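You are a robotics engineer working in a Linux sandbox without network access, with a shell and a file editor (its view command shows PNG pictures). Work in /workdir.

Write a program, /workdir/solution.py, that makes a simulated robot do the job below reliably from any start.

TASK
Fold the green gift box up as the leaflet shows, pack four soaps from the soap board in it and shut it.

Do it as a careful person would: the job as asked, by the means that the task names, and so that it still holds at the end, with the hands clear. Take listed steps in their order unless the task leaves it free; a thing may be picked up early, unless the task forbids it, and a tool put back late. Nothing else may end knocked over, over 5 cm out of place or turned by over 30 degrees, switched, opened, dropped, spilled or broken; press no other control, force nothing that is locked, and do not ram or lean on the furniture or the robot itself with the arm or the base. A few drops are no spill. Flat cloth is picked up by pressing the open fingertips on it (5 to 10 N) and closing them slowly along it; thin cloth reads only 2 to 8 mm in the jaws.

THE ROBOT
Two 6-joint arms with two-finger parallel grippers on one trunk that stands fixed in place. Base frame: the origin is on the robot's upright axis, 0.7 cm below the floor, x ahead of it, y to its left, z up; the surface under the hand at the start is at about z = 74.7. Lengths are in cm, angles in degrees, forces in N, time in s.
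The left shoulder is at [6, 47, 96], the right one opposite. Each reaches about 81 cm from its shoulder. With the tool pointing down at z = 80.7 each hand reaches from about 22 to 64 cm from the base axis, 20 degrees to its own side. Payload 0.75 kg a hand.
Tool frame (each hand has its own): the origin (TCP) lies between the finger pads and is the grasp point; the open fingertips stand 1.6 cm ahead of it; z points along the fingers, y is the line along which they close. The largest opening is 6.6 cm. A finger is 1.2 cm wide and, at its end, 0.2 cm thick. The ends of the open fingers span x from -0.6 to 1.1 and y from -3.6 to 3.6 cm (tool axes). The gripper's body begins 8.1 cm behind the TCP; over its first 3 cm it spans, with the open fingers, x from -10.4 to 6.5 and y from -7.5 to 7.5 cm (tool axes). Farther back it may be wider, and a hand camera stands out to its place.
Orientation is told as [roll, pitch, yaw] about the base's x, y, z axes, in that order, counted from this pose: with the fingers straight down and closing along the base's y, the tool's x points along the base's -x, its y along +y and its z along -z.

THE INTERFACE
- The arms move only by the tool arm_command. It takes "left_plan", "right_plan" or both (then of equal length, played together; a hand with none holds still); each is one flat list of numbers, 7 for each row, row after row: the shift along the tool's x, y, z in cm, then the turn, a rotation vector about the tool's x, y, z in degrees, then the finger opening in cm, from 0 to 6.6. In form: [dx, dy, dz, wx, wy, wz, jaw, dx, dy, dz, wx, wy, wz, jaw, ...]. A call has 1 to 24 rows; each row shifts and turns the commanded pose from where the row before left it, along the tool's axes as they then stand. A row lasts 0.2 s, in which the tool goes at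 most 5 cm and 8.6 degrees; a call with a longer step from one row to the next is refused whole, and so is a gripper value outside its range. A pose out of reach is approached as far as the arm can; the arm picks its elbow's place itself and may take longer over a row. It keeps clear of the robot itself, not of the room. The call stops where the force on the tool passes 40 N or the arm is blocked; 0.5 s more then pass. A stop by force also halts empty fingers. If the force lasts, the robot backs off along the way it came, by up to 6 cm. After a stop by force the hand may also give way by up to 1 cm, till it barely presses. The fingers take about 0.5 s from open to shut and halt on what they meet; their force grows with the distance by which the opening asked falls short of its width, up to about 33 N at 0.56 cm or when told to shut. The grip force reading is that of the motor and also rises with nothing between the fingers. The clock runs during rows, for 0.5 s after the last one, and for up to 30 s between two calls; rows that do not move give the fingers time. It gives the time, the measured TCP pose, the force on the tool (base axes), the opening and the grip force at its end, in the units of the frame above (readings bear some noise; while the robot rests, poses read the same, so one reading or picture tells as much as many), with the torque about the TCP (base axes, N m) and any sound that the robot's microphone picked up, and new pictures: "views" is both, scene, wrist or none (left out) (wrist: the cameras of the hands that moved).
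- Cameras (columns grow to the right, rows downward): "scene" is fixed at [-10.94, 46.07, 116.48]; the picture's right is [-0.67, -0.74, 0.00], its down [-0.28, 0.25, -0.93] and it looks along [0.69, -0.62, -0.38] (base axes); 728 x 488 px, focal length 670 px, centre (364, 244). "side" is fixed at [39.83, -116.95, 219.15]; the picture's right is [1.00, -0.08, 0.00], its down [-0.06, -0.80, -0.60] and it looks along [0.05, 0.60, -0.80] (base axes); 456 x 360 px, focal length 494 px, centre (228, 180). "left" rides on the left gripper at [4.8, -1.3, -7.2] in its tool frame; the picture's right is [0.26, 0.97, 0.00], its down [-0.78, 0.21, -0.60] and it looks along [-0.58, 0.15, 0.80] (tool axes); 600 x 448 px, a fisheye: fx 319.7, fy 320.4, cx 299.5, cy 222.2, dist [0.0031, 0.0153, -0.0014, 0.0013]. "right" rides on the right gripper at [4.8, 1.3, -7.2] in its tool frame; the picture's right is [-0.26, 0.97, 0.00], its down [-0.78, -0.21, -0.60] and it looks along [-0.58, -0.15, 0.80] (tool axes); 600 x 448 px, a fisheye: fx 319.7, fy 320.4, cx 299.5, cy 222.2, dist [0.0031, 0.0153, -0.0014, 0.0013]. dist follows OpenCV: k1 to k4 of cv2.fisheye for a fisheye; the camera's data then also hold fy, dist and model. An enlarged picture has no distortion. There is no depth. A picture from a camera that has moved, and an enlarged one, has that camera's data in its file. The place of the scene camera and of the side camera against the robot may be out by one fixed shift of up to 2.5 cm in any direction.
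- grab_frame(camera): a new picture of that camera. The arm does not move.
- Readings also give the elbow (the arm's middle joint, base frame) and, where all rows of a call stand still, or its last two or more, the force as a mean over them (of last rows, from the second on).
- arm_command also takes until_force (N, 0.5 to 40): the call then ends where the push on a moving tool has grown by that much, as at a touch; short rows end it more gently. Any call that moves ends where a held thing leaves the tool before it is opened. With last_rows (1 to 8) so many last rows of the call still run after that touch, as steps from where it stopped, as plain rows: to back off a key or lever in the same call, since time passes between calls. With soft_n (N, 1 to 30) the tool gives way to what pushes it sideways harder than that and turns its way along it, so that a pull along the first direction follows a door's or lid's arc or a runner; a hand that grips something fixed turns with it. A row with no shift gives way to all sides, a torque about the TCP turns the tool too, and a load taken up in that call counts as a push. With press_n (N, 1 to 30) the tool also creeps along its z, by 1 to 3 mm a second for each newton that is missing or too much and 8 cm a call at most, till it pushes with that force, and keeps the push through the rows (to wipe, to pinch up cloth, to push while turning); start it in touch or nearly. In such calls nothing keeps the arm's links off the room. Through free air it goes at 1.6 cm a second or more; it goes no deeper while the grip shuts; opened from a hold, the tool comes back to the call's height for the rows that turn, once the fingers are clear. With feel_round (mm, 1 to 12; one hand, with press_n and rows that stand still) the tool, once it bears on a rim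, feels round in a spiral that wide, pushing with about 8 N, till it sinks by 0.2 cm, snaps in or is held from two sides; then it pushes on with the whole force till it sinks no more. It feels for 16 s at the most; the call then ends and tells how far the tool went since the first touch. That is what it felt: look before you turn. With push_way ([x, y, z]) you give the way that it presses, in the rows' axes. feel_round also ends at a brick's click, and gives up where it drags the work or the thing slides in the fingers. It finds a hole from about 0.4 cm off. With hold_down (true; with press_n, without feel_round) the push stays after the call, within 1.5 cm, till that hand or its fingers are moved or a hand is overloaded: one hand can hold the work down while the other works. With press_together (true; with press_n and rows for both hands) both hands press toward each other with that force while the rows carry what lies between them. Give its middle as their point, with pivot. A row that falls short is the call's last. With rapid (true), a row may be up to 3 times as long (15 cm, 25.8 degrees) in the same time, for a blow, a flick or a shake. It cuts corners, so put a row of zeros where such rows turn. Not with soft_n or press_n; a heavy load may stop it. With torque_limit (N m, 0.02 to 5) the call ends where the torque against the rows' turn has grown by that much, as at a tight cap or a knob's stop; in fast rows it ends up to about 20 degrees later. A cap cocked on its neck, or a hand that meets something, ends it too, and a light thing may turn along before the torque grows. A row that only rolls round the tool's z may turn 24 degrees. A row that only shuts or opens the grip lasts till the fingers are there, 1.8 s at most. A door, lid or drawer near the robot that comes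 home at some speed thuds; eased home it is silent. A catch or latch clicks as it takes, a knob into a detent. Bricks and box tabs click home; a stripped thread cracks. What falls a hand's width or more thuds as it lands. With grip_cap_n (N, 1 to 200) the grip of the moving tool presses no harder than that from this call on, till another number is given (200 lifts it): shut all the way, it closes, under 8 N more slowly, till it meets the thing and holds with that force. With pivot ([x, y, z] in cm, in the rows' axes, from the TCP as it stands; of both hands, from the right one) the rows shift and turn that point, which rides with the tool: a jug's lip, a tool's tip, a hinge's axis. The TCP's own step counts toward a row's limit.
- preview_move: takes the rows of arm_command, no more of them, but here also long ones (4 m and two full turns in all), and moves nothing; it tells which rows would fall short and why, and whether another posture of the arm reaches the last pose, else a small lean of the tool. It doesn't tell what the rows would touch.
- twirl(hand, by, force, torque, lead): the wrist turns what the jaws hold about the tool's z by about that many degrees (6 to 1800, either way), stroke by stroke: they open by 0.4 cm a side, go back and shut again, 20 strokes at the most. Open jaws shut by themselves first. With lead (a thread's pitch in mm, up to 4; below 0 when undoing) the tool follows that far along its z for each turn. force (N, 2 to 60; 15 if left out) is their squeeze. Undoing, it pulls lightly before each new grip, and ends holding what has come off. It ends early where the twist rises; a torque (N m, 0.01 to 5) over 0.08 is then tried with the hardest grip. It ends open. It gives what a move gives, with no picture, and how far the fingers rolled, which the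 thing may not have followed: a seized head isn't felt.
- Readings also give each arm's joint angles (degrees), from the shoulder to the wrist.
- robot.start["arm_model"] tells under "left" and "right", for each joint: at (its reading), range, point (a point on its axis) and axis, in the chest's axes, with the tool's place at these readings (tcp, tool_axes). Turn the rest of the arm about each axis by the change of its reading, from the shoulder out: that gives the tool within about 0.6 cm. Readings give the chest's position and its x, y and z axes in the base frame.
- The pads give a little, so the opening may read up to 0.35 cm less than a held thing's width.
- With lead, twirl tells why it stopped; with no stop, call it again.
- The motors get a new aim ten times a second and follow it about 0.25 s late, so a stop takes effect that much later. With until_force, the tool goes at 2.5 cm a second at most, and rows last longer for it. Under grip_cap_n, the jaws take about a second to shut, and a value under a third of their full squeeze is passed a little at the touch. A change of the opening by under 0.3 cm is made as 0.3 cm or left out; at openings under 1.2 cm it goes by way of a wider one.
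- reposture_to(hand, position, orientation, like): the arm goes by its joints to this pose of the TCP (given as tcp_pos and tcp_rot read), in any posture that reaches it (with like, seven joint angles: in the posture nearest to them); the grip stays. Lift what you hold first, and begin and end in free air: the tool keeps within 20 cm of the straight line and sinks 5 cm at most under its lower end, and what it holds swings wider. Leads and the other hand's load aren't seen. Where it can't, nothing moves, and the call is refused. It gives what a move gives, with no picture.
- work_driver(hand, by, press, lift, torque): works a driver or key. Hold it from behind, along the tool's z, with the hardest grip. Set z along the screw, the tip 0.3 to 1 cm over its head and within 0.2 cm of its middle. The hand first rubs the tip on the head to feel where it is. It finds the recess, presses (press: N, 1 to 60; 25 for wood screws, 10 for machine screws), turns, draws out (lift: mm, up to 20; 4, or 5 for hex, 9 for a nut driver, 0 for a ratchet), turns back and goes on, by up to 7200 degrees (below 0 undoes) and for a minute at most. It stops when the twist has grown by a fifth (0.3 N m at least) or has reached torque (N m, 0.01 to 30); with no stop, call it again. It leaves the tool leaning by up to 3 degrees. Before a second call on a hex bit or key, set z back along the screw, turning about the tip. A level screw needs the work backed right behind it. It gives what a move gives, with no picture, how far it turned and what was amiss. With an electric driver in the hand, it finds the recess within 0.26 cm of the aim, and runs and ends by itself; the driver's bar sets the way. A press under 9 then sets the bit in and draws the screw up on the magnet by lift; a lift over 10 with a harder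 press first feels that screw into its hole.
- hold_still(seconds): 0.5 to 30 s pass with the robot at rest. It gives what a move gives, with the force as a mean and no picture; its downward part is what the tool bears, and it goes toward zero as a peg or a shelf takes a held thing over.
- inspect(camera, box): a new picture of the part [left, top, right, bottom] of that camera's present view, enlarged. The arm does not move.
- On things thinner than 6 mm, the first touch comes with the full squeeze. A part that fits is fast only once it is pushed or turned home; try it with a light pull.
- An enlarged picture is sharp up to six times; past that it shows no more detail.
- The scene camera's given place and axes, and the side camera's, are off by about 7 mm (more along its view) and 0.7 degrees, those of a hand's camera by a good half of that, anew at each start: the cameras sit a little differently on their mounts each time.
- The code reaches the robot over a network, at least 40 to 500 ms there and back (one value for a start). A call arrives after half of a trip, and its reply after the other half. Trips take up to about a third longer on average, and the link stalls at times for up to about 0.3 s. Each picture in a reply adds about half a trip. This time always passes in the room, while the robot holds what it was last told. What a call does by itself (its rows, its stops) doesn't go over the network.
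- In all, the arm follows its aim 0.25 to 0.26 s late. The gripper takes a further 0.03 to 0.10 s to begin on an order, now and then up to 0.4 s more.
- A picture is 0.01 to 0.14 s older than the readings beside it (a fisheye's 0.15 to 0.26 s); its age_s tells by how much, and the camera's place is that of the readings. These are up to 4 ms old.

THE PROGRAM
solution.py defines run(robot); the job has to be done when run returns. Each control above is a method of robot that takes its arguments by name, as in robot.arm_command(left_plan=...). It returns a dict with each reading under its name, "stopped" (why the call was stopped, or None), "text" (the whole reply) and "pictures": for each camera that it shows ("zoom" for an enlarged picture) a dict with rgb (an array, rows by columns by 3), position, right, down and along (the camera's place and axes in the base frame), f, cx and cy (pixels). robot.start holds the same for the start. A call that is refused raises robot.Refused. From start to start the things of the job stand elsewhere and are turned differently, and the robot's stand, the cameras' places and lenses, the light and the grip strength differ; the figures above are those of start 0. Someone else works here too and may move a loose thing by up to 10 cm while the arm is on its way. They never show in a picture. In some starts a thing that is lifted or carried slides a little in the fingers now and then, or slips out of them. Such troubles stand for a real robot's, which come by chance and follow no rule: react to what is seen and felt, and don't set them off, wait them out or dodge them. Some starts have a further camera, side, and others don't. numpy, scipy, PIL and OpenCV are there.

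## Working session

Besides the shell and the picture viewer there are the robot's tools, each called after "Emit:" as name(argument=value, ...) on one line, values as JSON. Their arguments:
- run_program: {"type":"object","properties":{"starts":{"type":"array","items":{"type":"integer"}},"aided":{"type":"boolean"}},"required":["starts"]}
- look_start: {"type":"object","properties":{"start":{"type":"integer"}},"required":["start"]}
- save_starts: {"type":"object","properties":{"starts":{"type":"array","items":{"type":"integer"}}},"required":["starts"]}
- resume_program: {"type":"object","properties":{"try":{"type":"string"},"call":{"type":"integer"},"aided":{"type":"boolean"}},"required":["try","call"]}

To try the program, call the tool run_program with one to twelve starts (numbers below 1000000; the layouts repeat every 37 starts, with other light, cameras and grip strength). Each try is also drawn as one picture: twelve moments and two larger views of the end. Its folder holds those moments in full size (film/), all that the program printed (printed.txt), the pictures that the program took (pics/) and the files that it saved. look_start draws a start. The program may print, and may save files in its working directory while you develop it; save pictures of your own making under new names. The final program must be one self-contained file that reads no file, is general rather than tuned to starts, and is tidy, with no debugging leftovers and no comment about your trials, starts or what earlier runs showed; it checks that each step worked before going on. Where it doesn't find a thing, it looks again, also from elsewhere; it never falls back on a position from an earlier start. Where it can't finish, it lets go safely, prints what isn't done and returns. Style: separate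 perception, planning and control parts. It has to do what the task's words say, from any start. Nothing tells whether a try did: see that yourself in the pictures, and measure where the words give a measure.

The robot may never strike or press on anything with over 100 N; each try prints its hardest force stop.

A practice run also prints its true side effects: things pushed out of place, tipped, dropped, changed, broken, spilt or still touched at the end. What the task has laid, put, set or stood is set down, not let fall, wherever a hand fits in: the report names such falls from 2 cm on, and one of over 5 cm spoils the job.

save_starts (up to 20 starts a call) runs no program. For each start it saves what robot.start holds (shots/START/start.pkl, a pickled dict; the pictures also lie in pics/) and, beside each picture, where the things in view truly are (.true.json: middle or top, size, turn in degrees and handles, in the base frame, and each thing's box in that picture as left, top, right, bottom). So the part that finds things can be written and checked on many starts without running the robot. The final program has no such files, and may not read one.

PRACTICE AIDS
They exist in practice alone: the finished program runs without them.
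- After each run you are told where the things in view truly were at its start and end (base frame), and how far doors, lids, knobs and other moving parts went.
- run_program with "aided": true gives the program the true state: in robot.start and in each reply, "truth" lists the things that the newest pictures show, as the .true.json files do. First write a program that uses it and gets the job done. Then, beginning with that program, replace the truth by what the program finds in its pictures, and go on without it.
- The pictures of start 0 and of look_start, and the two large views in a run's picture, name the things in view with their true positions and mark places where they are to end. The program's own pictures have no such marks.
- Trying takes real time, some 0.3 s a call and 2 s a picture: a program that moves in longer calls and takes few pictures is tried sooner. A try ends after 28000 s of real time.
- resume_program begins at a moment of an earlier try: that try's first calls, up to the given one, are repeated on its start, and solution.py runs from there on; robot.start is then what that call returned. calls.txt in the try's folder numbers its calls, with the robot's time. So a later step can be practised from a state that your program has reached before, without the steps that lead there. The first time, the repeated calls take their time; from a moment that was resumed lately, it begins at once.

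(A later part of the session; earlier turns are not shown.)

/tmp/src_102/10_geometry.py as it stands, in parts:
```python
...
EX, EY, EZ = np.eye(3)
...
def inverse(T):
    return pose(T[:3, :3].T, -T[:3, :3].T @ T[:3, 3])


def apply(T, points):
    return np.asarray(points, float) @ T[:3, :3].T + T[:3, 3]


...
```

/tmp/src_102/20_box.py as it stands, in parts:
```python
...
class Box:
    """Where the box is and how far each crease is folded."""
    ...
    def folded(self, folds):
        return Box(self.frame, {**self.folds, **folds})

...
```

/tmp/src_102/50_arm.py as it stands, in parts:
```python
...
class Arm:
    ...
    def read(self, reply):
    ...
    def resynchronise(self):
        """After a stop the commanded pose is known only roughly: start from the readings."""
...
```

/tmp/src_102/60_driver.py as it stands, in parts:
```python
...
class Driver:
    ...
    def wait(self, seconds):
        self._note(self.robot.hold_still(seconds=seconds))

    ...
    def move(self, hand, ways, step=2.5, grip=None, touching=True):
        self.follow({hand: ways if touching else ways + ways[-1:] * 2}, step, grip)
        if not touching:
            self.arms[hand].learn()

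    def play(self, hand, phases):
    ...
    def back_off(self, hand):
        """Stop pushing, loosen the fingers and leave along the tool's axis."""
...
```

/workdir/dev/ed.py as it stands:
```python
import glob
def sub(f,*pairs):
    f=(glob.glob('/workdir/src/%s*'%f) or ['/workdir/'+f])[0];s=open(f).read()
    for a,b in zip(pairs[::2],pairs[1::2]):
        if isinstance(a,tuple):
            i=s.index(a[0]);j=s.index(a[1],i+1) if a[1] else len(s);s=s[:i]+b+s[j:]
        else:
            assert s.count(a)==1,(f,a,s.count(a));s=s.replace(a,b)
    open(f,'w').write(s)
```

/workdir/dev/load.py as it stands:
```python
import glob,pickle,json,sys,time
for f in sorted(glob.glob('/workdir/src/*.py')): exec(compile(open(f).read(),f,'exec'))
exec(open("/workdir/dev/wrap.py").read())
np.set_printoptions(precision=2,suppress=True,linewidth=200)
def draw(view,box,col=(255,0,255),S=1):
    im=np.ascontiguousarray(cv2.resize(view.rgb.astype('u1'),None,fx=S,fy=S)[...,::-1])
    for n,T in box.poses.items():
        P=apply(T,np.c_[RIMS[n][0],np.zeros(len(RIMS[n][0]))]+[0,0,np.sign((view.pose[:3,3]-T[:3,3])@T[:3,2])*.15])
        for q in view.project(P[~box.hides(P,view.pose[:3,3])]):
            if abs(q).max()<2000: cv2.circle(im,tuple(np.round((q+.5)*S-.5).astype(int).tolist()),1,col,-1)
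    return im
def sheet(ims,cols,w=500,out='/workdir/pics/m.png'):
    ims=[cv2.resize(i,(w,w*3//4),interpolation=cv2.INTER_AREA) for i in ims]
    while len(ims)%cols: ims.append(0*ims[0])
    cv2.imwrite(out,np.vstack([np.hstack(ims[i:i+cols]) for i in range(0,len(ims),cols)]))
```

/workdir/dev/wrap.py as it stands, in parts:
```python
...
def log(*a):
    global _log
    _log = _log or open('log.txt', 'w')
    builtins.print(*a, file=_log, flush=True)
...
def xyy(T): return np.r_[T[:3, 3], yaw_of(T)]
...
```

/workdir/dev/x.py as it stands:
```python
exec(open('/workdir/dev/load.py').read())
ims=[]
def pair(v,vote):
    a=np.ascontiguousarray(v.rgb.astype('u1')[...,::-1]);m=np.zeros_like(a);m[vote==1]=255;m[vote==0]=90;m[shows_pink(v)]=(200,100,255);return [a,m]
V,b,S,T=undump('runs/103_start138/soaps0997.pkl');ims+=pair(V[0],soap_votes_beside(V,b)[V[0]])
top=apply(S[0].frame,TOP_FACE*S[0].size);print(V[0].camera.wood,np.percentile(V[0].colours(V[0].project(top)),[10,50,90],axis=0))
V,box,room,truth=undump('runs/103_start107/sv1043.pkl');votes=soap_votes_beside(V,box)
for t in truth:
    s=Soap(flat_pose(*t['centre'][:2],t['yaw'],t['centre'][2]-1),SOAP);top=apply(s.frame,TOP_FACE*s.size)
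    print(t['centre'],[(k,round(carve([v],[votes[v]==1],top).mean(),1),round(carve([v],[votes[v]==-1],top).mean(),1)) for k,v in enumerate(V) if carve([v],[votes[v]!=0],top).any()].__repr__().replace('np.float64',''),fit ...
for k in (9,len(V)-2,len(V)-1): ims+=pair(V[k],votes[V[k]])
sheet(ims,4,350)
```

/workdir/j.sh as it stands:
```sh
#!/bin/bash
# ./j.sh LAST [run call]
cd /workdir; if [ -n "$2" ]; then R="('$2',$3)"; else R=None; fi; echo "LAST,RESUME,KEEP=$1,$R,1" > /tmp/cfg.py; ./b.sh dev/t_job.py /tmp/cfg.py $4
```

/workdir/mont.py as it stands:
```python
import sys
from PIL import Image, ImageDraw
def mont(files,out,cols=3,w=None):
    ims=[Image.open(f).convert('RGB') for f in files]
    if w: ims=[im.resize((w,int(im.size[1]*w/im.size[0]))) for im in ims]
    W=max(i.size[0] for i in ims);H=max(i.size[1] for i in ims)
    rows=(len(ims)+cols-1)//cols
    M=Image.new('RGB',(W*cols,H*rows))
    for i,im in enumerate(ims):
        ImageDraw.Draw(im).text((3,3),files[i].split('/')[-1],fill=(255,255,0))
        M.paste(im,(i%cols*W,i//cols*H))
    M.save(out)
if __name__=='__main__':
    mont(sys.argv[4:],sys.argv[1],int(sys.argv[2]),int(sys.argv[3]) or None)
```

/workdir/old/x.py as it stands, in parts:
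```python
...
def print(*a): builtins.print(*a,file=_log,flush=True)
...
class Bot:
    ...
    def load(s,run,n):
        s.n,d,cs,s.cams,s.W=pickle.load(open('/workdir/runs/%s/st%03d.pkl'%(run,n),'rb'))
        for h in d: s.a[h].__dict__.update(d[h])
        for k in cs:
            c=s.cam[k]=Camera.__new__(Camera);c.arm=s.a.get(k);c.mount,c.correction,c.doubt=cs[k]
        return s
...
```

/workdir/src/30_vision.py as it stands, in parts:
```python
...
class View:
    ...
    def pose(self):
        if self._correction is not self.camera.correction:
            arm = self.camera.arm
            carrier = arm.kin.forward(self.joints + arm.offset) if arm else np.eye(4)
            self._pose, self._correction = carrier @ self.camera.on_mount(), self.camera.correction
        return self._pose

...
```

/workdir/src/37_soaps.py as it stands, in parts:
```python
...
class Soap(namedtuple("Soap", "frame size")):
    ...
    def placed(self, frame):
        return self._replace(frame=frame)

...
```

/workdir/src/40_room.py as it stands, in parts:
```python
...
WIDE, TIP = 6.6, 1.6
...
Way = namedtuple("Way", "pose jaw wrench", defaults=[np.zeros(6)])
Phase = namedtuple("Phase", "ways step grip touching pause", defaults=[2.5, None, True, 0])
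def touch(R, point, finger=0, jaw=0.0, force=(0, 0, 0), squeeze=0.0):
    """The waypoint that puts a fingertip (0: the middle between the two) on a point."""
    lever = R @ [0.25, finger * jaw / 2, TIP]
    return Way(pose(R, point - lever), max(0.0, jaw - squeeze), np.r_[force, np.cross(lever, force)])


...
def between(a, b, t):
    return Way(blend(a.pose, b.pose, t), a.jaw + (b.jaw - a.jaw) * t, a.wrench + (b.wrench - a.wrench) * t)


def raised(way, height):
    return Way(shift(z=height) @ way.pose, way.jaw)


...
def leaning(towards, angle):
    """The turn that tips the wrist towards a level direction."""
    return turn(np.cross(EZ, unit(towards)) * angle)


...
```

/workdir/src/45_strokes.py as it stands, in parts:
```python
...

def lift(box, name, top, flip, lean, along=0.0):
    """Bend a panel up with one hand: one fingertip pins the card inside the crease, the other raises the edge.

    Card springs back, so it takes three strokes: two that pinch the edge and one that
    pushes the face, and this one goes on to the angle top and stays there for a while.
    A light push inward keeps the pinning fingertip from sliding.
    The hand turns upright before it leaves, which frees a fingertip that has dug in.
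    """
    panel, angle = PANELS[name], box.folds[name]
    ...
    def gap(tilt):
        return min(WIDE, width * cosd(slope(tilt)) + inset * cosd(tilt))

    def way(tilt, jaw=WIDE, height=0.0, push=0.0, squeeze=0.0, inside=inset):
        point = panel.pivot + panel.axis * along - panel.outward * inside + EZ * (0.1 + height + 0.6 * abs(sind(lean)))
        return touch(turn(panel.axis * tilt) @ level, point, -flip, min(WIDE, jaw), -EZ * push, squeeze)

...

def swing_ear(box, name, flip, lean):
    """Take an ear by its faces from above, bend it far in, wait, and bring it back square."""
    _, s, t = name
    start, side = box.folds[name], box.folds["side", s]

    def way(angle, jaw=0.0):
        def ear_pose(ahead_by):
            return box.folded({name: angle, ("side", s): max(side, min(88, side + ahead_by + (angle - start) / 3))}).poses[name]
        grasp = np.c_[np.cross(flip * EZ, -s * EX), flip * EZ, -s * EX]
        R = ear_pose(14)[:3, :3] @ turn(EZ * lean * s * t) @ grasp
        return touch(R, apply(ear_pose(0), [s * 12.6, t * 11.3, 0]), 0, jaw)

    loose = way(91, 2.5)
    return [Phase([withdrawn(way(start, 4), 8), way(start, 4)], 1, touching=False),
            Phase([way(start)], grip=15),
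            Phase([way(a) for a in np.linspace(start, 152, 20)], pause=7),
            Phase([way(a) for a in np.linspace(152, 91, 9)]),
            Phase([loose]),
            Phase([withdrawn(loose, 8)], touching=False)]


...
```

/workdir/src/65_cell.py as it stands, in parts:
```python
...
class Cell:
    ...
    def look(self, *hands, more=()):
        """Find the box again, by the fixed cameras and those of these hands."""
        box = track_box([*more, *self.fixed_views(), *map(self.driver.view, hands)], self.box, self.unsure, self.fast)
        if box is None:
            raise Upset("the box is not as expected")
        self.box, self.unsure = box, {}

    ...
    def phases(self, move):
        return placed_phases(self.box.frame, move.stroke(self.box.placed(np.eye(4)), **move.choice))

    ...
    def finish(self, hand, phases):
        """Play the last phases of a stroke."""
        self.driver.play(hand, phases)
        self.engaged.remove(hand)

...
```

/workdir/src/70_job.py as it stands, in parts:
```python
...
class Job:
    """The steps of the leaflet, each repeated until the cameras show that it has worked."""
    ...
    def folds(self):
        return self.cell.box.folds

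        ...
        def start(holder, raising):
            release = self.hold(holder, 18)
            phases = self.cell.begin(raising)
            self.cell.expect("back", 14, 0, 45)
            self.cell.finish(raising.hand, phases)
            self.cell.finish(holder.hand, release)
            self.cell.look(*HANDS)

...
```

```bash
cd /workdir && sed -n 1,100p src/40_room.py; cat > dev/x_stuck.py <<'P'
def show(tag,pics=()):
    d=JOB.driver
    for c in pics or ['side']: cv2.imwrite(f'x_{tag}_{c}.png',SPY.grab_frame(camera=c)['pictures'][c]['rgb'][...,::-1])
    a=d.arms['right'];log(tag,'tips',[apply(inverse(SPY.frame),apply(inverse(JOB.W)@a.pose,[.25,s*a.gap/2,TIP])).round(2) for s in(1,-1)],'y',a.pose[:3,1].round(2),'F',a.force,'gap',a.gap,'B',xyy(SPY.frame).round(1),'tilt',SPY.tilt,'s-',SPY.folds['side',-1],'back',SPY.folds['back'])
def setup():
    c=JOB.cell
    for a in c.arms.values(): a.read(SPY.start)
    c.arms['right'].resynchronise(); log(SPY.start['text'][:300]); show('a',['right','scene'])
    c.box=c.box.placed(JOB.W@SPY.frame)
P
cat > /tmp/x1.py <<'P'
def exp():
    setup();d=JOB.driver
    d.back_off('right');show('b',['right','scene'])
    d.wait(3);show('c')
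Job.steps=lambda s:[('x',exp)]*2
P
cat dev/x_stuck.py /tmp/x1.py > /tmp/x.py; ls runs/105_start423742/st*; ./j.sh 2 105_start423742 214 /tmp/x.py
```

```text
# ======================================================================================
# Planning: room for the hands
# ======================================================================================

WIDE, TIP = 6.6, 1.6
TRUNK_X, TRUNK_Z = 18.3, 84.3
FINGER = Solid([*product((-0.4, 0.85), (0, 0.2), (TIP,)), *product((-1.4, 1.4), (1.8,), (-1.5,)),
                *product((-2.8, 2.8), (0.7, 2.7), (-4.8,)), *product((-2, 2), (0.7, 2.7), (-7.4,))])
HOUSING = [Solid([*product((-1.7, 1.7), (-7.6, 7.6), (-7.3,)), *product((-3, 3), (-7.6, 7.6), (-9.7,))]),
           Solid(product((3.8, 6.5), (-2.6, 2.6), (-6.9, -9.7))),
           Solid(product((-4, 2.5), (-3.8, 3.8), (-9.7, -22))),
           Solid((x, y, z) for y in (-2.1, 2.1) for x, z in ((-10.4, -9.5), (-11.6, -11.8), (-7.3, -13.7), (-4, -11)))]
PLATFORM = np.array(list(product((15, 12, 9, 6), range(-66, 67, 2), (80,))), float)
HOUSING_POINTS = np.vstack([solid.corners for solid in HOUSING])


def hand_points(jaws):
    """The corners of the gripper at these openings, in the tool's frame; the fingers come first."""
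    one = FINGER.corners + np.asarray(jaws)[..., None, None] * EY / 2
    housing = np.broadcast_to(HOUSING_POINTS, (*np.shape(jaws), *HOUSING_POINTS.shape))
    return np.concatenate([one, one * [1, -1, 1], housing], -2)


def hand_distance(T, jaw, points, fingers=True):
    """How near the gripper comes to any of the points."""
    local = apply(inverse(T), points)
    local = local[length(local - [0, 0, -9]) < 19]
    near = [solid.distance(local).min(initial=5) for solid in HOUSING]
    if fingers:
        local[:, 1] = np.abs(local[:, 1]) - jaw / 2
        near.append(FINGER.distance(local).min(initial=5))
    return min(near)


def finger_corners(jaw):
    return [(FINGER.corners + EY * jaw / 2) * [1, s, 1] for s in (-1, 1)]


def hand_skin(way):
    """Points all over the gripper at a waypoint."""
    pieces = [solid.corners for solid in HOUSING] + finger_corners(way.jaw)
    points = np.vstack([(c[:, None] * share + c * (1 - share)).reshape(-1, 3) for c in pieces for share in (0.25, 0.5)])
    return apply(way.pose, np.unique(np.round(points), axis=0))


def thickened(points, radius):
    return (points[:, None] + radius * np.vstack([np.eye(3), -np.eye(3)])).reshape(-1, 3)


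Way = namedtuple("Way", "pose jaw wrench", defaults=[np.zeros(6)])
Phase = namedtuple("Phase", "ways step grip touching pause", defaults=[2.5, None, True, 0])


def touch(R, point, finger=0, jaw=0.0, force=(0, 0, 0), squeeze=0.0):
    """The waypoint that puts a fingertip (0: the middle between the two) on a point."""
    lever = R @ [0.25, finger * jaw / 2, TIP]
    return Way(pose(R, point - lever), max(0.0, jaw - squeeze), np.r_[force, np.cross(lever, force)])


def moved(T, way):
    return Way(T @ way.pose, way.jaw, (way.wrench.reshape(2, 3) @ T[:3, :3].T).ravel())


def placed_phases(T, phases):
    return [phase._replace(ways=[moved(T, way) for way in phase.ways]) for phase in phases]


def between(a, b, t):
    return Way(blend(a.pose, b.pose, t), a.jaw + (b.jaw - a.jaw) * t, a.wrench + (b.wrench - a.wrench) * t)


def raised(way, height):
    return Way(shift(z=height) @ way.pose, way.jaw)


def pushing(way, force):
    return way._replace(wrench=way.wrench + np.r_[force, 0, 0, 0])


def withdrawn(way, distance):
    return Way(way.pose @ shift(z=-distance), way.jaw)


def upright(closing):
    """The tool pointing down, with its fingers closing along a level direction."""
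    return np.c_[np.cross(closing, -EZ), closing, -EZ]


def leaning(towards, angle):
    """The turn that tips the wrist towards a level direction."""
    return turn(np.cross(EZ, unit(towards)) * angle)


def depth_within(mask):
    return np.where(mask, ndimage.distance_transform_edt(mask) - 0.5, 0.5 - ndimage.distance_transform_edt(~mask))


class Room:
    """The table, and how far each point is from the things on it and from the robot's trunk."""

runs/105_start423742/st0081.pkl
runs/105_start423742/st0096.pkl
runs/105_start423742/st0111.pkl
runs/105_start423742/st0126.pkl
runs/105_start423742/st0141.pkl
runs/105_start423742/st0156.pkl
runs/105_start423742/st0184.pkl
runs/105_start423742/st0199.pkl
runs/105_start423742/st0214.pkl
runs/105_start423742/st0229.pkl
runs/105_start423742/st0245.pkl
runs/105_start423742/st0267.pkl
runs/105_start423742/st0282.pkl
```

Emit:
resume_program(try="104_start423742", call=226, aided=true)

```text
start 423742: the program ran to its end; ended at 489 s after 10 calls; force stops 1, the hardest at 40 N; side effects: gift box is still touched; gift box right dust is still touched; picture: runs/106_start423742/film.png
truly, at the start (base frame, cm): green gift box middle [32.1, -19.0, 74.5], turned 174.0 degrees; soap middle [49.8, 6.4, 76.2], turned 40.0 degrees; green gift box inside top [32.1, -19.2, 74.7], turned 174.0 degrees; soap middle [39.4, 17.5, 76.2], turned 41.0 degrees; soap middle [45.2, 12.5, 76.2], turned 44.0 degrees; soap middle [55.6, 1.4, 76.2], turned 45.0 degrees; soap board middle [47.5, 9.4, 74.8], turned 43.0 degrees; green gift box inner wall middle [34.0, -2.1, 74.5], turned to -0.0 degrees (shut 90.0, open 0.0); green gift box wall top middle [33.7, -5.1, 74.5], turned to -0.0 degrees (shut 90.0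, open 0.0); green gift box back wall middle [30.9, -29.9, 74.5], turned to -0.0 degrees (shut 90.0, open 0.0); green gift box left side middle [44.4, -20.4, 74.5], turned to 0.0 degrees (shut 90.0, open 0.0); green gift box front wall middle [33.3, -8.1, 74.5], turned to -0.0 degrees (shut 90.0, open 0.0); green gift box left back ear middle [43.2, -31.1, 74.5], turned to 0.0 degrees (shut 90.0, open 0.0); green gift box left front ear middle [45.6, -9.7, 74.5], turned to -0.0 degrees (shut 90.0, open 0.0); green gift box right side middle [19.8, -17.6, 74.5], turned to 0.0 degrees (shut 90.0, open 0.0); green gift box right back ear middle [18.6, -28.3, 74.5], turned to 0.0 degrees (shut 90.0, open 0.0)
truly, at the end (base frame, cm): green gift box middle [29.4, -53.4, 112.7], turned 88.0 degrees; soap middle [49.8, 6.4, 76.2], turned 40.0 degrees; green gift box inside top [29.2, -53.2, 112.7], turned 88.0 degrees; soap middle [39.4, 17.5, 76.2], turned 41.0 degrees; soap middle [45.2, 12.5, 76.2], turned 44.0 degrees; soap middle [55.6, 1.4, 76.2], turned 45.0 degrees; green gift box right side middle [29.5, -46.8, 102.9], turned to 44.4 degrees (shut 90.0, open 0.0); green gift box right front ear middle [40.3, -46.8, 103.1], turned to 0.1 degrees (shut 90.0, open 0.0); green gift box right back ear middle [18.7, -47.0, 102.7], turned to 0.0 degrees (shut 90.0, open 0.0); green gift box front wall middle [40.3, -53.3, 112.9], turned to 0.4 degrees (shut 90.0, open 0.0); green gift box back wall middle [18.6, -54.2, 112.2], turned to -16.6 degrees (shut 90.0, open 0.0); green gift box wall top middle [43.4, -53.2, 112.9], turned to -0.0 degrees (shut 90.0, open 0.0); green gift box left side middle [29.2, -54.9, 122.7], turned to 87.8 degrees (shut 90.0, open 0.0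); green gift box inner wall middle [46.4, -53.2, 113.0], turned to -0.0 degrees (shut 90.0, open 0.0); green gift box left front ear middle [39.9, -55.2, 123.6], turned to -16.2 degrees (shut 90.0, open 0.0); green gift box left back ear middle [18.5, -55.3, 123.1], turned to -12.0 degrees (shut 90.0, open 0.0)
truly, parts that move: green gift box inner wall turns from 90 (shut) to 0 (open) degrees: -0 at the start, -0 to -0 on the way, -0 at the end; green gift box wall top turns from 90 (shut) to 0 (open) degrees: -0 at the start, -0 to -0 on the way, -0 at the end; green gift box back wall turns from 90 (shut) to 0 (open) degrees: -0 at the start, -16.6 to 0.1 on the way, -16.6 at the end; green gift box left side turns from 90 (shut) to 0 (open) degrees: 0 at the start, 0 to 150.4 on the way, 87.8 at the end; green gift box front wall turns from 90 (shut) to 0 (open) degrees: -0 at the start, -0 to 0.5 on the way, 0.4 at the end; green gift box left back ear turns from 90 (shut) to 0 (open) degrees: 0 at the start, -36 to 0 on the way, -12 at the end; green gift box left front ear turns from 90 (shut) to 0 (open) degrees: -0 at the start, -35.7 to -0 on the way, -16.2 at the end; green gift box right side turns from 90 (shut) to 0 (open) degrees: 0 at the start, 0 to 92.9 on the way, 44.4 at the end
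```

```bash
cd /workdir && cut -c1-260 runs/106_start423742/log.txt; python3 mont.py pics/m.png 2 640 runs/106_start423742/x_a_right.png runs/106_start423742/x_a_scene.png runs/106_start423742/x_b_right.png runs/106_start423742/x_b_scene.png
```

```text
STEP 1 214 x [] real 0
clock: 469.9
left_tcp_pos: [30.15, 45.42, 106.46]
left_tcp_rot: [-2.0, -2.5, 2.0]
left_wrist_force: [-2.1, 0.5, -0.1]
left_moment: [-0.05, -0.08, 0.0]
left_finger_gap: 6.6
left_finger_force: 0.1
left_joint angles: [2.2, -23.9, 0.0, 112.9, 1.8, 88.5, 4.1]
left_elbow: [-0.69, 47.29, 125.82]
right_tcp_
a tips [array([-12.39,   0.05,   3.75]), array([-8.82,  0.05,  0.22])] y [-0.71  0.09  0.7 ] F [1.1 0.7 9.9] gap 5.02 B [ 42.9 -37.2  74.5  -8.1] tilt 0 s- 76.4 back 0.0
  217 r at [-10.9  -0.1   3.4] e [-0.2 -0.1 -0.5] F [ 3  1 -5] gap 6.6 /6.6 0.5 s-=45 s+=88 w-=2 ba=-1 e+-=-6 e++=-16 B=[ 43.2 -37.3  -7.8] tilt=6
  218 r at [-5.7  0.1 10.2] e [-0.  -0.  -0.7] F [ 0  0 -5] gap 6.6 /6.6 0.4 ba=-2 B=[ 48.3 -38.   -8.3] tilt=9
b tips [array([-13.47,   0.05,   3.51]), array([-8.79,  0.05, -1.15])] y [-0.7   0.1   0.71] F [-0.3 -0.2 -4.7] gap 6.6 B [ 48.3 -38.   83.5  -8.3] tilt 9 s- 44.6 back -1.5
c tips [array([-13.38,   0.02,   3.01]), array([-8.71,  0.03, -1.65])] y [-0.7   0.1   0.71] F [-0.5  0.8 -4.7] gap 6.6 B [ 48.2 -37.9  84.   -8.4] tilt 13 s- 44.6 back -1.5
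END 222 real 16
  223 r at [-12.3 -10.9  30.2] e [-0.2 -0.2  0.5] F [7 1 3] gap 6.6 /6.6 0.0 s-=44 ba=-16 e+-=-12 B=[ 29.4 -53.4 -90.1] tilt=66
  224 r at [-12.3 -10.9  30.2] e [-0.2 -0.2  0.5] F [6 0 3] gap 6.6 /6.6 0.2 ba=-17
```

View /workdir/pics/m.png

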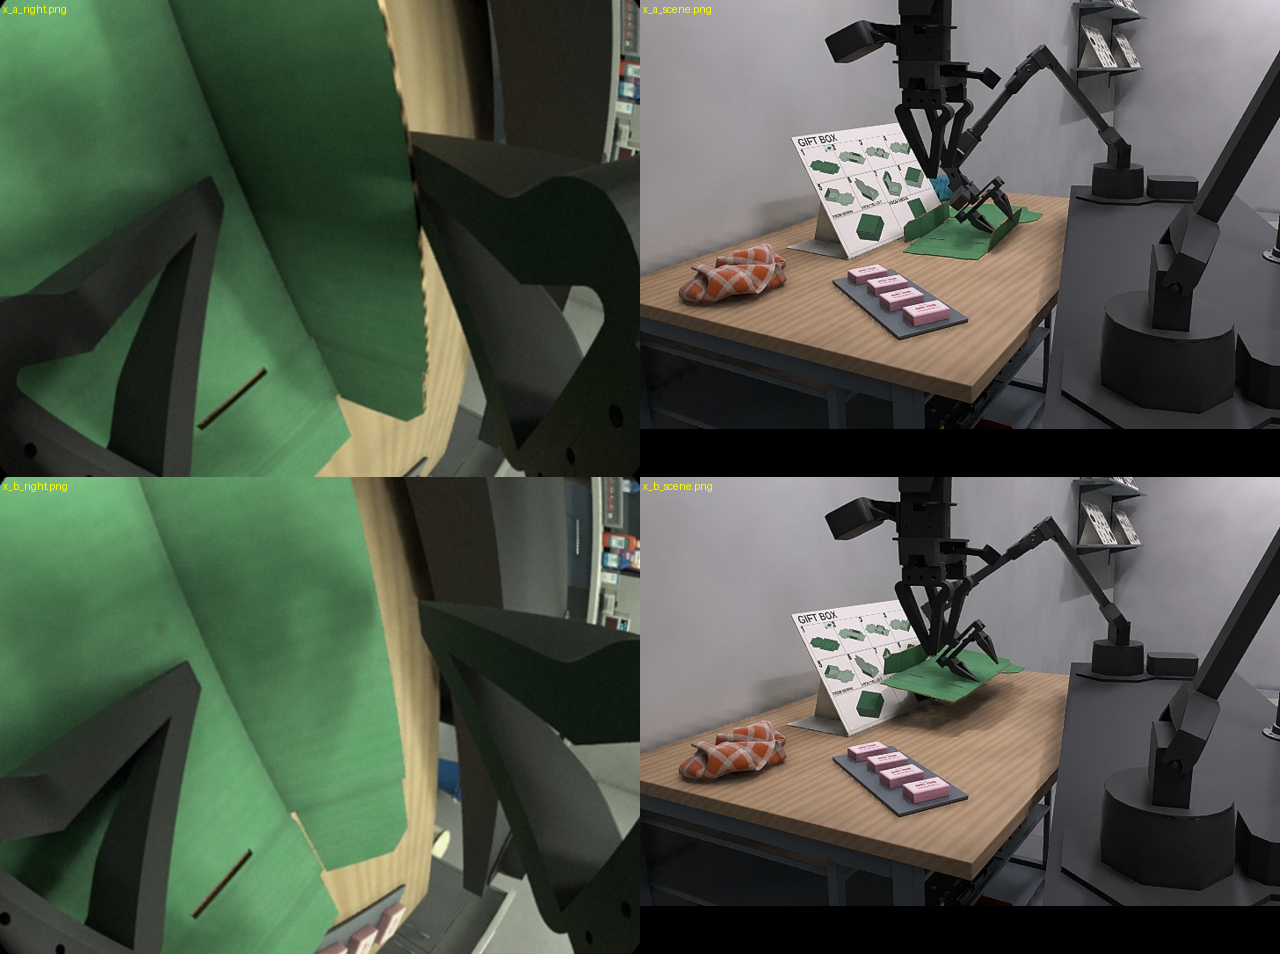

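```bash
cd /workdir && cp -r src old/src_104 && python3 - <<'P'
import sys; sys.path.insert(0,'dev')
from ed import sub
sub('45','''def lift(box, name''','''def standing_up(way):
    """Open a tilted hand and turn it upright about its lower fingertip before it leaves, which frees a tip that has dug in."""
    R, finger = way.pose[:3, :3], -np.sign(way.pose[2, 1])
    point, tilt = apply(way.pose, [0.25, finger * way.jaw / 2, TIP]), np.degrees(np.arcsin(abs(R[2, 1])))

    def tilted(angle, jaw=WIDE, push=0.0):
        return touch(leaning(-finger * R[:, 1] * [1, 1, 0], tilt - min(tilt, angle)) @ R, point, finger, jaw, -EZ * push)

    return [Phase([tilted(tilt, way.jaw, 1), tilted(tilt, push=1)], 0.25),
            Phase([tilted(angle, push=3) for angle in np.linspace(tilt, 8, 5)], 1),
            Phase([raised(tilted(8), 1), raised(tilted(5), 8)], touching=False)]


def lift(box, name''',
'''    The hand turns upright before it leaves, which frees a fingertip that has dug in.
''','',
('''    return phases + [Phase([way(end, phases[-1]''','''

def swing_ear'''),'''    return phases + standing_up(phases[-1].ways[-1])
''')
P
cat > /tmp/cmp.py <<'P'
exec(open('/workdir/dev/load.py').read())
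new=lift; s=open('old/src_104/45_strokes.py').read(); exec(s[s.index('def lift'):s.index('def swing_ear')]); m=0
for name,top in((('side',1),172),(('side',-1),172),('inner',72),('flap',114),(('wing',-1),176)):
  for a,flip,lean in product((0,20,35,50,80),(1,-1),(0,-25,12)):
    b=Box(np.eye(4)).folded({name:a}); A,B=(f(b,name,top,flip,lean,3) for f in(lift,new)); assert len(A)==len(B)
    for p,q in zip(A,B):
        assert p[1:]==q[1:]
        for v,w in zip(p.ways,q.ways,strict=True): m=max(m,abs(v.pose-w.pose).max(),abs(v.jaw-w.jaw),abs(v.wrench-w.wrench).max())
print(m)
P
python3 /tmp/cmp.py
cat > /tmp/x1.py <<'P'
def exp():
    setup();d=JOB.driver;a=d.arms['right']
    for k,p in enumerate(standing_up(Way(a.pose,a.gap))): d.play('right',[p]);show('b%d'%k,['scene'])
    d.wait(3);show('c')
Job.steps=lambda s:[('x',exp)]*2
P
cat dev/x_stuck.py /tmp/x1.py > /tmp/x.py; ./j.sh 2 105_start423742 214 /tmp/x.py
```

```text
8.217426739065559e-12
```

Emit:
resume_program(try="104_start423742", call=226, aided=true)

```text
start 423742: the program ran to its end; ended at 487 s after 11 calls; force stops 1, the hardest at 40 N; side effects: none; picture: runs/107_start423742/film.png
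truly, at the start (base frame, cm): green gift box middle [32.1, -19.0, 74.5], turned 174.0 degrees; soap middle [49.8, 6.4, 76.2], turned 40.0 degrees; green gift box inside top [32.1, -19.2, 74.7], turned 174.0 degrees; soap middle [39.4, 17.5, 76.2], turned 41.0 degrees; soap middle [45.2, 12.5, 76.2], turned 44.0 degrees; soap middle [55.6, 1.4, 76.2], turned 45.0 degrees; soap board middle [47.5, 9.4, 74.8], turned 43.0 degrees; green gift box inner wall middle [34.0, -2.1, 74.5], turned to -0.0 degrees (shut 90.0, open 0.0); green gift box wall top middle [33.7, -5.1, 74.5], turned to -0.0 degrees (shut 90.0, open 0.0); green gift box back wall middle [30.9, -29.9, 74.5], turned to -0.0 degrees (shut 90.0, open 0.0); green gift box left side middle [44.4, -20.4, 74.5], turned to 0.0 degrees (shut 90.0, open 0.0); green gift box front wall middle [33.3, -8.1, 74.5], turned to -0.0 degrees (shut 90.0, open 0.0); green gift box left back ear middle [43.2, -31.1, 74.5], turned to 0.0 degrees (shut 90.0, open 0.0); green gift box left front ear middle [45.6, -9.7, 74.5], turned to -0.0 degrees (shut 90.0, open 0.0); green gift box right side middle [19.8, -17.6, 74.5], turned to 0.0 degrees (shut 90.0, open 0.0); green gift box right back ear middle [18.6, -28.3, 74.5], turned to 0.0 degrees (shut 90.0, open 0.0)
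truly, at the end (base frame, cm): green gift box middle [43.0, -37.2, 74.5], turned 172.0 degrees; soap middle [49.8, 6.4, 76.2], turned 40.0 degrees; green gift box inside top [43.0, -37.4, 74.7], turned 172.0 degrees; soap middle [39.4, 17.5, 76.2], turned 41.0 degrees; soap middle [45.2, 12.5, 76.2], turned 44.0 degrees; soap middle [55.6, 1.4, 76.2], turned 45.0 degrees; green gift box right back ear middle [30.0, -46.2, 76.5], turned to 0.3 degrees (shut 90.0, open 0.0); green gift box right side middle [31.5, -35.5, 76.5], turned to 44.7 degrees (shut 90.0, open 0.0); green gift box right lid wing middle [28.7, -57.0, 74.5], turned to 0.3 degrees (shut 90.0, open 0.0); green gift box back wall middle [41.4, -48.0, 74.5], turned to -0.0 degrees (shut 90.0, open 0.0); green gift box lid middle [39.9, -58.3, 74.5], turned to 0.0 degrees (shut 90.0, open 0.0); green gift box left back ear middle [51.4, -49.3, 77.3], turned to -5.0 degrees (shut 90.0, open 0.0); green gift box right front ear middle [33.0, -24.9, 76.5], turned to 0.1 degrees (shut 90.0, open 0.0); green gift box left side middle [52.6, -38.6, 77.3], turned to 87.8 degrees (shut 90.0, open 0.0); green gift box lid flap middle [38.5, -68.1, 74.5], turned to 0.0 degrees (shut 90.0, open 0.0); green gift box front wall middle [44.5, -26.4, 74.5], turned to 0.1 degrees (shut 90.0, open 0.0)
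truly, parts that move: green gift box inner wall turns from 90 (shut) to 0 (open) degrees: -0 at the start, -0 to -0 on the way, -0 at the end; green gift box wall top turns from 90 (shut) to 0 (open) degrees: -0 at the start, -0 to -0 on the way, -0 at the end; green gift box back wall turns from 90 (shut) to 0 (open) degrees: -0 at the start, -0 to -0 on the way, -0 at the end; green gift box left side turns from 90 (shut) to 0 (open) degrees: 0 at the start, 0 to 87.8 on the way, 87.8 at the end; green gift box front wall turns from 90 (shut) to 0 (open) degrees: -0 at the start, -0 to 0.1 on the way, 0.1 at the end; green gift box left back ear turns from 90 (shut) to 0 (open) degrees: 0 at the start, -5.5 to 0 on the way, -5 at the end; green gift box left front ear turns from 90 (shut) to 0 (open) degrees: -0 at the start, -0 to -0 on the way, -0 at the end; green gift box right side turns from 90 (shut) to 0 (open) degrees: 0 at the start, 0 to 76.5 on the way, 44.7 at the end
```

```bash
cd /workdir && grep -v "^left_" runs/107_start423742/log.txt | cut -c1-260
```

```text
STEP 1 214 x [] real 0
clock: 469.9
right_tcp_
a tips [array([-12.39,   0.05,   3.75]), array([-8.82,  0.05,  0.22])] y [-0.71  0.09  0.7 ] F [1.1 0.7 9.9] gap 5.02 B [ 42.9 -37.2  74.5  -8.1] tilt 0 s- 76.4 back 0.0
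  217 r at [-11.1   0.1   2.5] e [ 0.1  0.  -0. ] F [7 2 1] gap 6.48 /6.6 0.1 s-=45 s+=88 e+-=-5 B=[ 43.  -37.2  -8.4]
b0 tips [array([-13.43,  -0.01,   4.76]), array([-8.8 ,  0.02,  0.23])] y [-0.71  0.09  0.7 ] F [6.8 1.1 1.3] gap 6.48 B [ 43.  -37.2  74.5  -8.4] tilt 0 s- 44.7 back 0.0
  219 r at [-12.    0.1   0.6] e [ 0.1  0.  -0.1] F [4 3 4] gap 6.48 /6.6 0.0 
b1 tips [array([-15.26,  -0.02,   1.08]), array([-8.84,  0.02,  0.18])] y [-0.98  0.13  0.14] F [3.9 2.1 4.3] gap 6.48 B [ 43.  -37.2  74.5  -8.4] tilt 0 s- 44.7 back 0.0
  221 r at [-11.9  -0.1   8.5] e [ 0.2 -0.1 -0. ] F [ 0  1 -5] gap 6.54 /6.6 0.1 
b2 tips [array([-15.21,  -0.13,   8.71]), array([-8.69, -0.08,  8.21])] y [-0.99  0.13  0.08] F [ 0.3  0.8 -4.8] gap 6.54 B [ 43.  -37.2  74.5  -8.4] tilt 0 s- 44.7 back -0.0
c tips [array([-15.21,  -0.12,   8.72]), array([-8.69, -0.07,  8.22])] y [-0.99  0.13  0.08] F [ 0.4  0.6 -4.1] gap 6.54 B [ 43.  -37.2  74.5  -8.4] tilt 0 s- 44.7 back -0.0
END 224 real 16
  225 r at [-12.2 -10.7  29.6] e [-0.2  0.  -0. ] F [ 1  0 -3] gap 6.54 /6.6 0.0 
```

```bash
cd /workdir && python3 - <<'P'
import sys; sys.path.insert(0,'dev')
from ed import sub
sub('45','''        phases += [Phase([way(end, gap(end) + 0.4, push=5)], 0.2)]
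''','''        loose = way(end, gap(end) + 0.4, push=5)
        eased = phases[-1].ways[-1]._replace(wrench=loose.wrench)
        phases += [Phase([between(eased, loose, t) for t in (0, 0.25, 0.5, 0.75, 1)], 0.2)]
''')
sub('65','''    def prepare(self, plans):''','''    def finish_upright(self, hand, phases):
        """Play a stroke that pins the card with one fingertip; if it is stopped, the hand still stands up before it leaves."""
        for _ in range(2):
            with suppress(Upset):
                return self.finish(hand, phases)
            phases = standing_up(Way(self.arms[hand].pose, min(WIDE, self.arms[hand].gap)))
        self.finish(hand, phases)

    def prepare(self, plans):''')
sub('70','''            self.cell.finish(move.hand, phases)
            self.cell.look(move.hand)''','''            self.cell.finish_upright(move.hand, phases)
            self.cell.look(move.hand)''')
P
sed -n 100,150p src/40_room.py; cat dev/plan1.py dev/map2.py; ls -d runs/*start{25,62,99,136,53,90,1015,173}
```

```text
    def __init__(self, table, top, heights):
        self.table, self.corner = table, MAP_CORNER + EZ * table
        x, y, z = np.indices(MAP_SHAPE) + self.corner[:, None, None, None]
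        trunk = (z > table + 2.5) & ((x < TRUNK_X) & (z < TRUNK_Z) | (np.hypot(x - 6, np.abs(y) - 47) < 11))
        self.distances = depth_within(~trunk & (z - table > heights[..., None] - 0.5))
        self.depths = depth_within(top)

    def _cells(self, points):
        return tuple(np.moveaxis(np.clip(points - self.corner + 0.5, 0, np.subtract(MAP_SHAPE, 1)).astype(int), -1, 0))

    def clearance(self, points):
        return self.distances[self._cells(points)]

    def support(self, points):
        """How far points lie inside the table's edge."""
        return self.depths[self._cells(points)[:2]]

    def bearing(self, frames, way):
        """How safely the table takes a waypoint's push, at each frame; a push on overhanging card would tip it off."""
        force, torque = way.wrench.reshape(2, 3)
        if force[2] >= 0:
            return np.full(len(frames), 9.0)
        spot = way.pose[:3, 3] + np.cross(force, torque) / (force @ force)
        return self.support(apply_each(frames, spot[None]))[:, 0] - 2.5

    def spare(self, kin, poses, jaw, fingers=True, push=0.0):
        """The room that an arm has at each pose, in cm; below 0 it cannot be there.

        A push is made by aiming deeper, and that aim has to be clear of the trunk as well.
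        """
        q, reach = kin.postures(poses)
        joints = np.minimum(q - kin.limits[:, 0], kin.limits[:, 1] - q).min(-1)
        room = np.min([reach - 0.8, (joints - 6) / 4, (q[:, 4] - 12) / 4], 0)
        reached = room > -1
        points = apply_each(poses[reached], hand_points(jaw))
        housing, tips = points[:, -len(HOUSING_POINTS):], points[:, [0, len(FINGER.corners)]]
        footing = np.where(tips[..., 2] < self.table + 0.7, self.support(tips) + 1, 9)
        trunk = np.maximum(housing[..., 0] - TRUNK_X - 0.05 * push, housing[..., 2] - TRUNK_Z - 0.3 * push)
        room[reached] = np.minimum(room[reached], trunk.min(-1) if push else 9)
        room[reached] = np.min([room[reached], footing.min(-1), 4 * (housing[..., 2].min(-1) - self.table - 0.5),
                                self.clearance(points if fingers else housing).min(-1) - 0.3], 0)
        return room


exec(open('/workdir/dev/load.py').read())
def stages(c):
    J=Job.__new__(Job);J.cell=c
    for n in J.handiest_first([('side',1),('side',-1)],bend_plans,172):
        for a in (17,37,82): yield f'side{n[1]}>{a}',lambda b:bend_plans(b,n,172),{n:a}
    for n in J.handiest_first(list(product(["ear"], (-1, 1), (-1, 1))), ear_plans): yield short(n),lambda b:ear_plans(b,n),{n:86}
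    for a in (17,32): yield 'inner',lambda b:bend_plans(b,'inner',72),{'inner':a}
    yield 'front',front_plans,LOCKED
    for a in (17,37,60): yield f'flap>{a}',lambda b:bend_plans(b,'flap',114),{'flap':a}
    for s in (1,-1):
        for a in (18,39,88,95): yield f'wing{s}>{a}',lambda b:bend_plans(b,('wing',s),176),{('wing',s):a}
    yield 'raise',raise_plans,{'back':14}
    yield 'back',back_plans,{'back':45,'lid':2}
    if 'lid_plans' in globals():
        yield 'slots',packing_plans,{}
        yield 'lid',lid_plans,{}
def sim(c):
    P=c.planner;b=b0=c.box;print(' start',xyy(b.frame)[[0,1,3]].round())
    for name,plans,after in stages(c):
        t0=time.time();pl=plans(b);o=[]
        for attempt in range(9):
            v,m=P.choose(pl,b.frame)
            if v>1-attempt/9: break
            S=[x for x in P.stations(pl,b) if x[0]>v+.3 and len(x[1])>1]
            if not S: o.append('best');break
            for best,path in S:
                mv,fr=P.leg(b,path,drag_plans(b))
                if mv: break
            if not mv: o.append(f'NOLEG{xyy(path[-1]).round()}');break
            b=b.placed(fr[-1]);o.append('+'.join(x.hand[0]+x.stroke.__name__[-3:] for x in mv)+str(xyy(b.frame)[[0,1,3]].round().astype(int)))
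        if o or v<1 or '-v' in sys.argv: print('  ',name,'%.1f'%v,*o,'%.0fs'%(time.time()-t0),*([(x.hand[0],[y for k,y in x.choice.items() if k not in('states','name','top','force')]) for x in m] if '-v' in sys.argv else []),flush=True)
        if name=='slots':
            S=sort_soaps(find_soaps(c.views,c.room,b0),b,set())[1];t0=time.time()
            for k,(s,sl) in enumerate(zip(S,SLOTS)): print('    soap',xyy(s.frame).round(),*[(x.hand[0],xyy(x.place)[[0,1,3]].round().astype(int).tolist(),x.choice['lean']) for x in P.carries(s,sl,b,S[k+1:],[x.frame for x in S[:k]])],'%.0fs'%(time.time()-t0))
        c.box=b=b.folded(after)
if __name__=='__main__':
    for n in sys.argv[1:]:
        if n[0]!='-': c,F,truth=undump(sorted(glob.glob(f'runs/*_start{n}/cell.pkl'))[-1]);print(n,end='');c.chart(c.views);sim(c)
exec(open('/workdir/dev/load.py').read())
# top view: rectified picture with obstacle and table outlines
ims=[];S=4
for n in sys.argv[1:]:
    c,F,truth=undump(sorted(glob.glob(f'runs/*_start{n}/cell.pkl'))[-1]);c.chart(c.views);R=c.room
    x,y=np.meshgrid(np.arange(90,10,-1/S),np.arange(45,-85,-1/S),indexing='ij');P=np.stack([x,y,0*x+R.table],-1)
    C=np.array([v.colours(v.project(P)) for v in c.views]);C[is_dark(C)]=np.nan
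    import warnings;warnings.simplefilter('ignore');im=np.ascontiguousarray(np.nan_to_num(np.nanmedian(C,0)).clip(0,255).astype('u1')[...,::-1])
    for m,col in ((R.support(P)>0,(255,255,0)),(R.clearance(P)<0,(0,255,255)),(R.clearance(P+5*EZ)<0,(0,0,255)),(R.clearance(P+14*EZ)<0,(255,0,255))):
        cv2.drawContours(im,cv2.findContours(m.astype('u1'),cv2.RETR_LIST,cv2.CHAIN_APPROX_NONE)[0],-1,col,1)
    cv2.putText(im,n,(5,20),0,.7,(255,255,255),2);ims.append(im)
while len(ims)%2: ims.append(0*im)
cv2.imwrite('pics/m.png',np.vstack([np.hstack(ims[i:i+2]) for i in range(0,len(ims),2)]))
runs/063_start25
runs/087_start25
runs/096_start90
ls: cannot access 'runs/*start99': No such file or directory
ls: cannot access 'runs/*start136': No such file or directory
ls: cannot access 'runs/*start53': No such file or directory
ls: cannot access 'runs/*start1015': No such file or directory
ls: cannot access 'runs/*start173': No such file or directory
```

```bash
cd /workdir && sed -i 's/S=4$/S=6/' dev/map2.py && timeout 300 python3 dev/map2.py 25 90; (OMP_NUM_THREADS=1 timeout 400 python3 dev/plan1.py 25 > /tmp/p25.txt 2>&1 & OMP_NUM_THREADS=1 timeout 400 python3 dev/plan1.py 90 > /tmp/p90.txt 2>&1; wait); cat /tmp/p25.txt /tmp/p90.txt | cut -c1-200
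```

```text
25 start [ 31. -30.  -3.]
   side-1>17 0.9 rall[ 30 -32 -13] rall[ 27 -32 -58] rall[ 28 -30 -58] 11s
   side-1>82 0.5 best 1s
   e-- -0.7 best 6s
   e-+ -2.0 best 5s
   e+- 1.0 rall[ 31 -30 -48] rall[ 31 -30 -38] rall[ 34 -32 -28] rall[ 34 -32 -18] rall[ 33 -30 -18] 22s
   inner 1.6 rall[ 34 -34 -18] 2s
   front 0.6 rall[ 31 -24 -18] best 4s
   flap>17 1.6 rall[ 37 -24 -18] 0s
   wing1>18 1.4 rall[ 36 -20 -13] rall[ 34 -18 -13] 1s
   wing1>95 1.2 rall[ 39 -22 -13] rall[ 40 -20 -18] 2s
   wing-1>18 -0.6 best 1s
   wing-1>39 -0.6 best 1s
   wing-1>88 0.1 rall[ 42 -20 -13] best 2s
   raise -0.1 best 2s
   back 0.3 rall[ 34 -20  -8] rall[ 33 -18  -8] best 4s
    soap [42. -7. 74. -1.] ('r', [36, -22, -8], 0) 1s
    soap [41.  1. 74.  1.] ('r', [28, -21, 172], -12) 1s
    soap [42.  8. 74. -3.] ('l', [28, 0, -180], 0) ('r', [37, -16, -8], 0) 2s
    soap [41. 16. 74.  2.] ('l', [28, 0, 0], 0) ('r', [29, -15, -8], 0) 3s
   lid 0.8 best 1s
90 start [ 67. -28.  45.]
   side1>17 -7.8 NOLEG[ 58. -26.  75. -55.] 6s
   side1>37 -7.4 NOLEG[ 58. -26.  75. -55.] 6s
   side1>82 -7.3 NOLEG[ 56. -26.  75. -55.] 6s
   side-1>17 -0.2 NOLEG[ 58. -22.  75.  75.] 6s
   side-1>37 -0.0 NOLEG[ 58. -22.  75.  75.] 5s
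   side-1>82 -0.1 NOLEG[ 55. -24.  75. -50.] 7s
   e-- 1.1 rall[ 59 -28  45] rall[ 52 -20  45] 10s
   e+- -2.5 best 8s
   e++ -0.3 best 8s
   front 0.1 rall[ 52 -20  60] rall[ 53 -16  70] best 12s
   flap>17 1.1 rall[ 52 -22  35] rall[ 50 -18  35] 2s
   wing1>18 1.2 rall[ 52 -20  30] rall[ 65 -18 -15] rall[ 70 -12 -55] 4s
   raise 1.3 rpin[ 62 -20 -55] rall[ 55 -22 -50] rall[ 50 -18 -40] rall[ 46 -12 -35] lall[ 43  -8 -35] 18s
   back 0.7 lall[ 46 -12 -25] best 4s
   slots 1.4 rall[ 50 -18   5] rall[ 50 -16  10] 9s
    soap [56.  1. 76. 52.] ('r', [55, -19, 10], -36) 1s
    soap [49.  5. 76. 54.] ('r', [28, 2, 120], -36) ('r', [47, -20, 10], 0) 2s
    soap [44. 10. 76. 52.] ('r', [54, -13, 10], -36) 3s
    soap [37. 14. 76. 56.] ('l', [28, 2, 0], 0) ('r', [46, -14, 10], 0) 3s
   lid 0.5 rall[ 49 -16  10] best 4s
```

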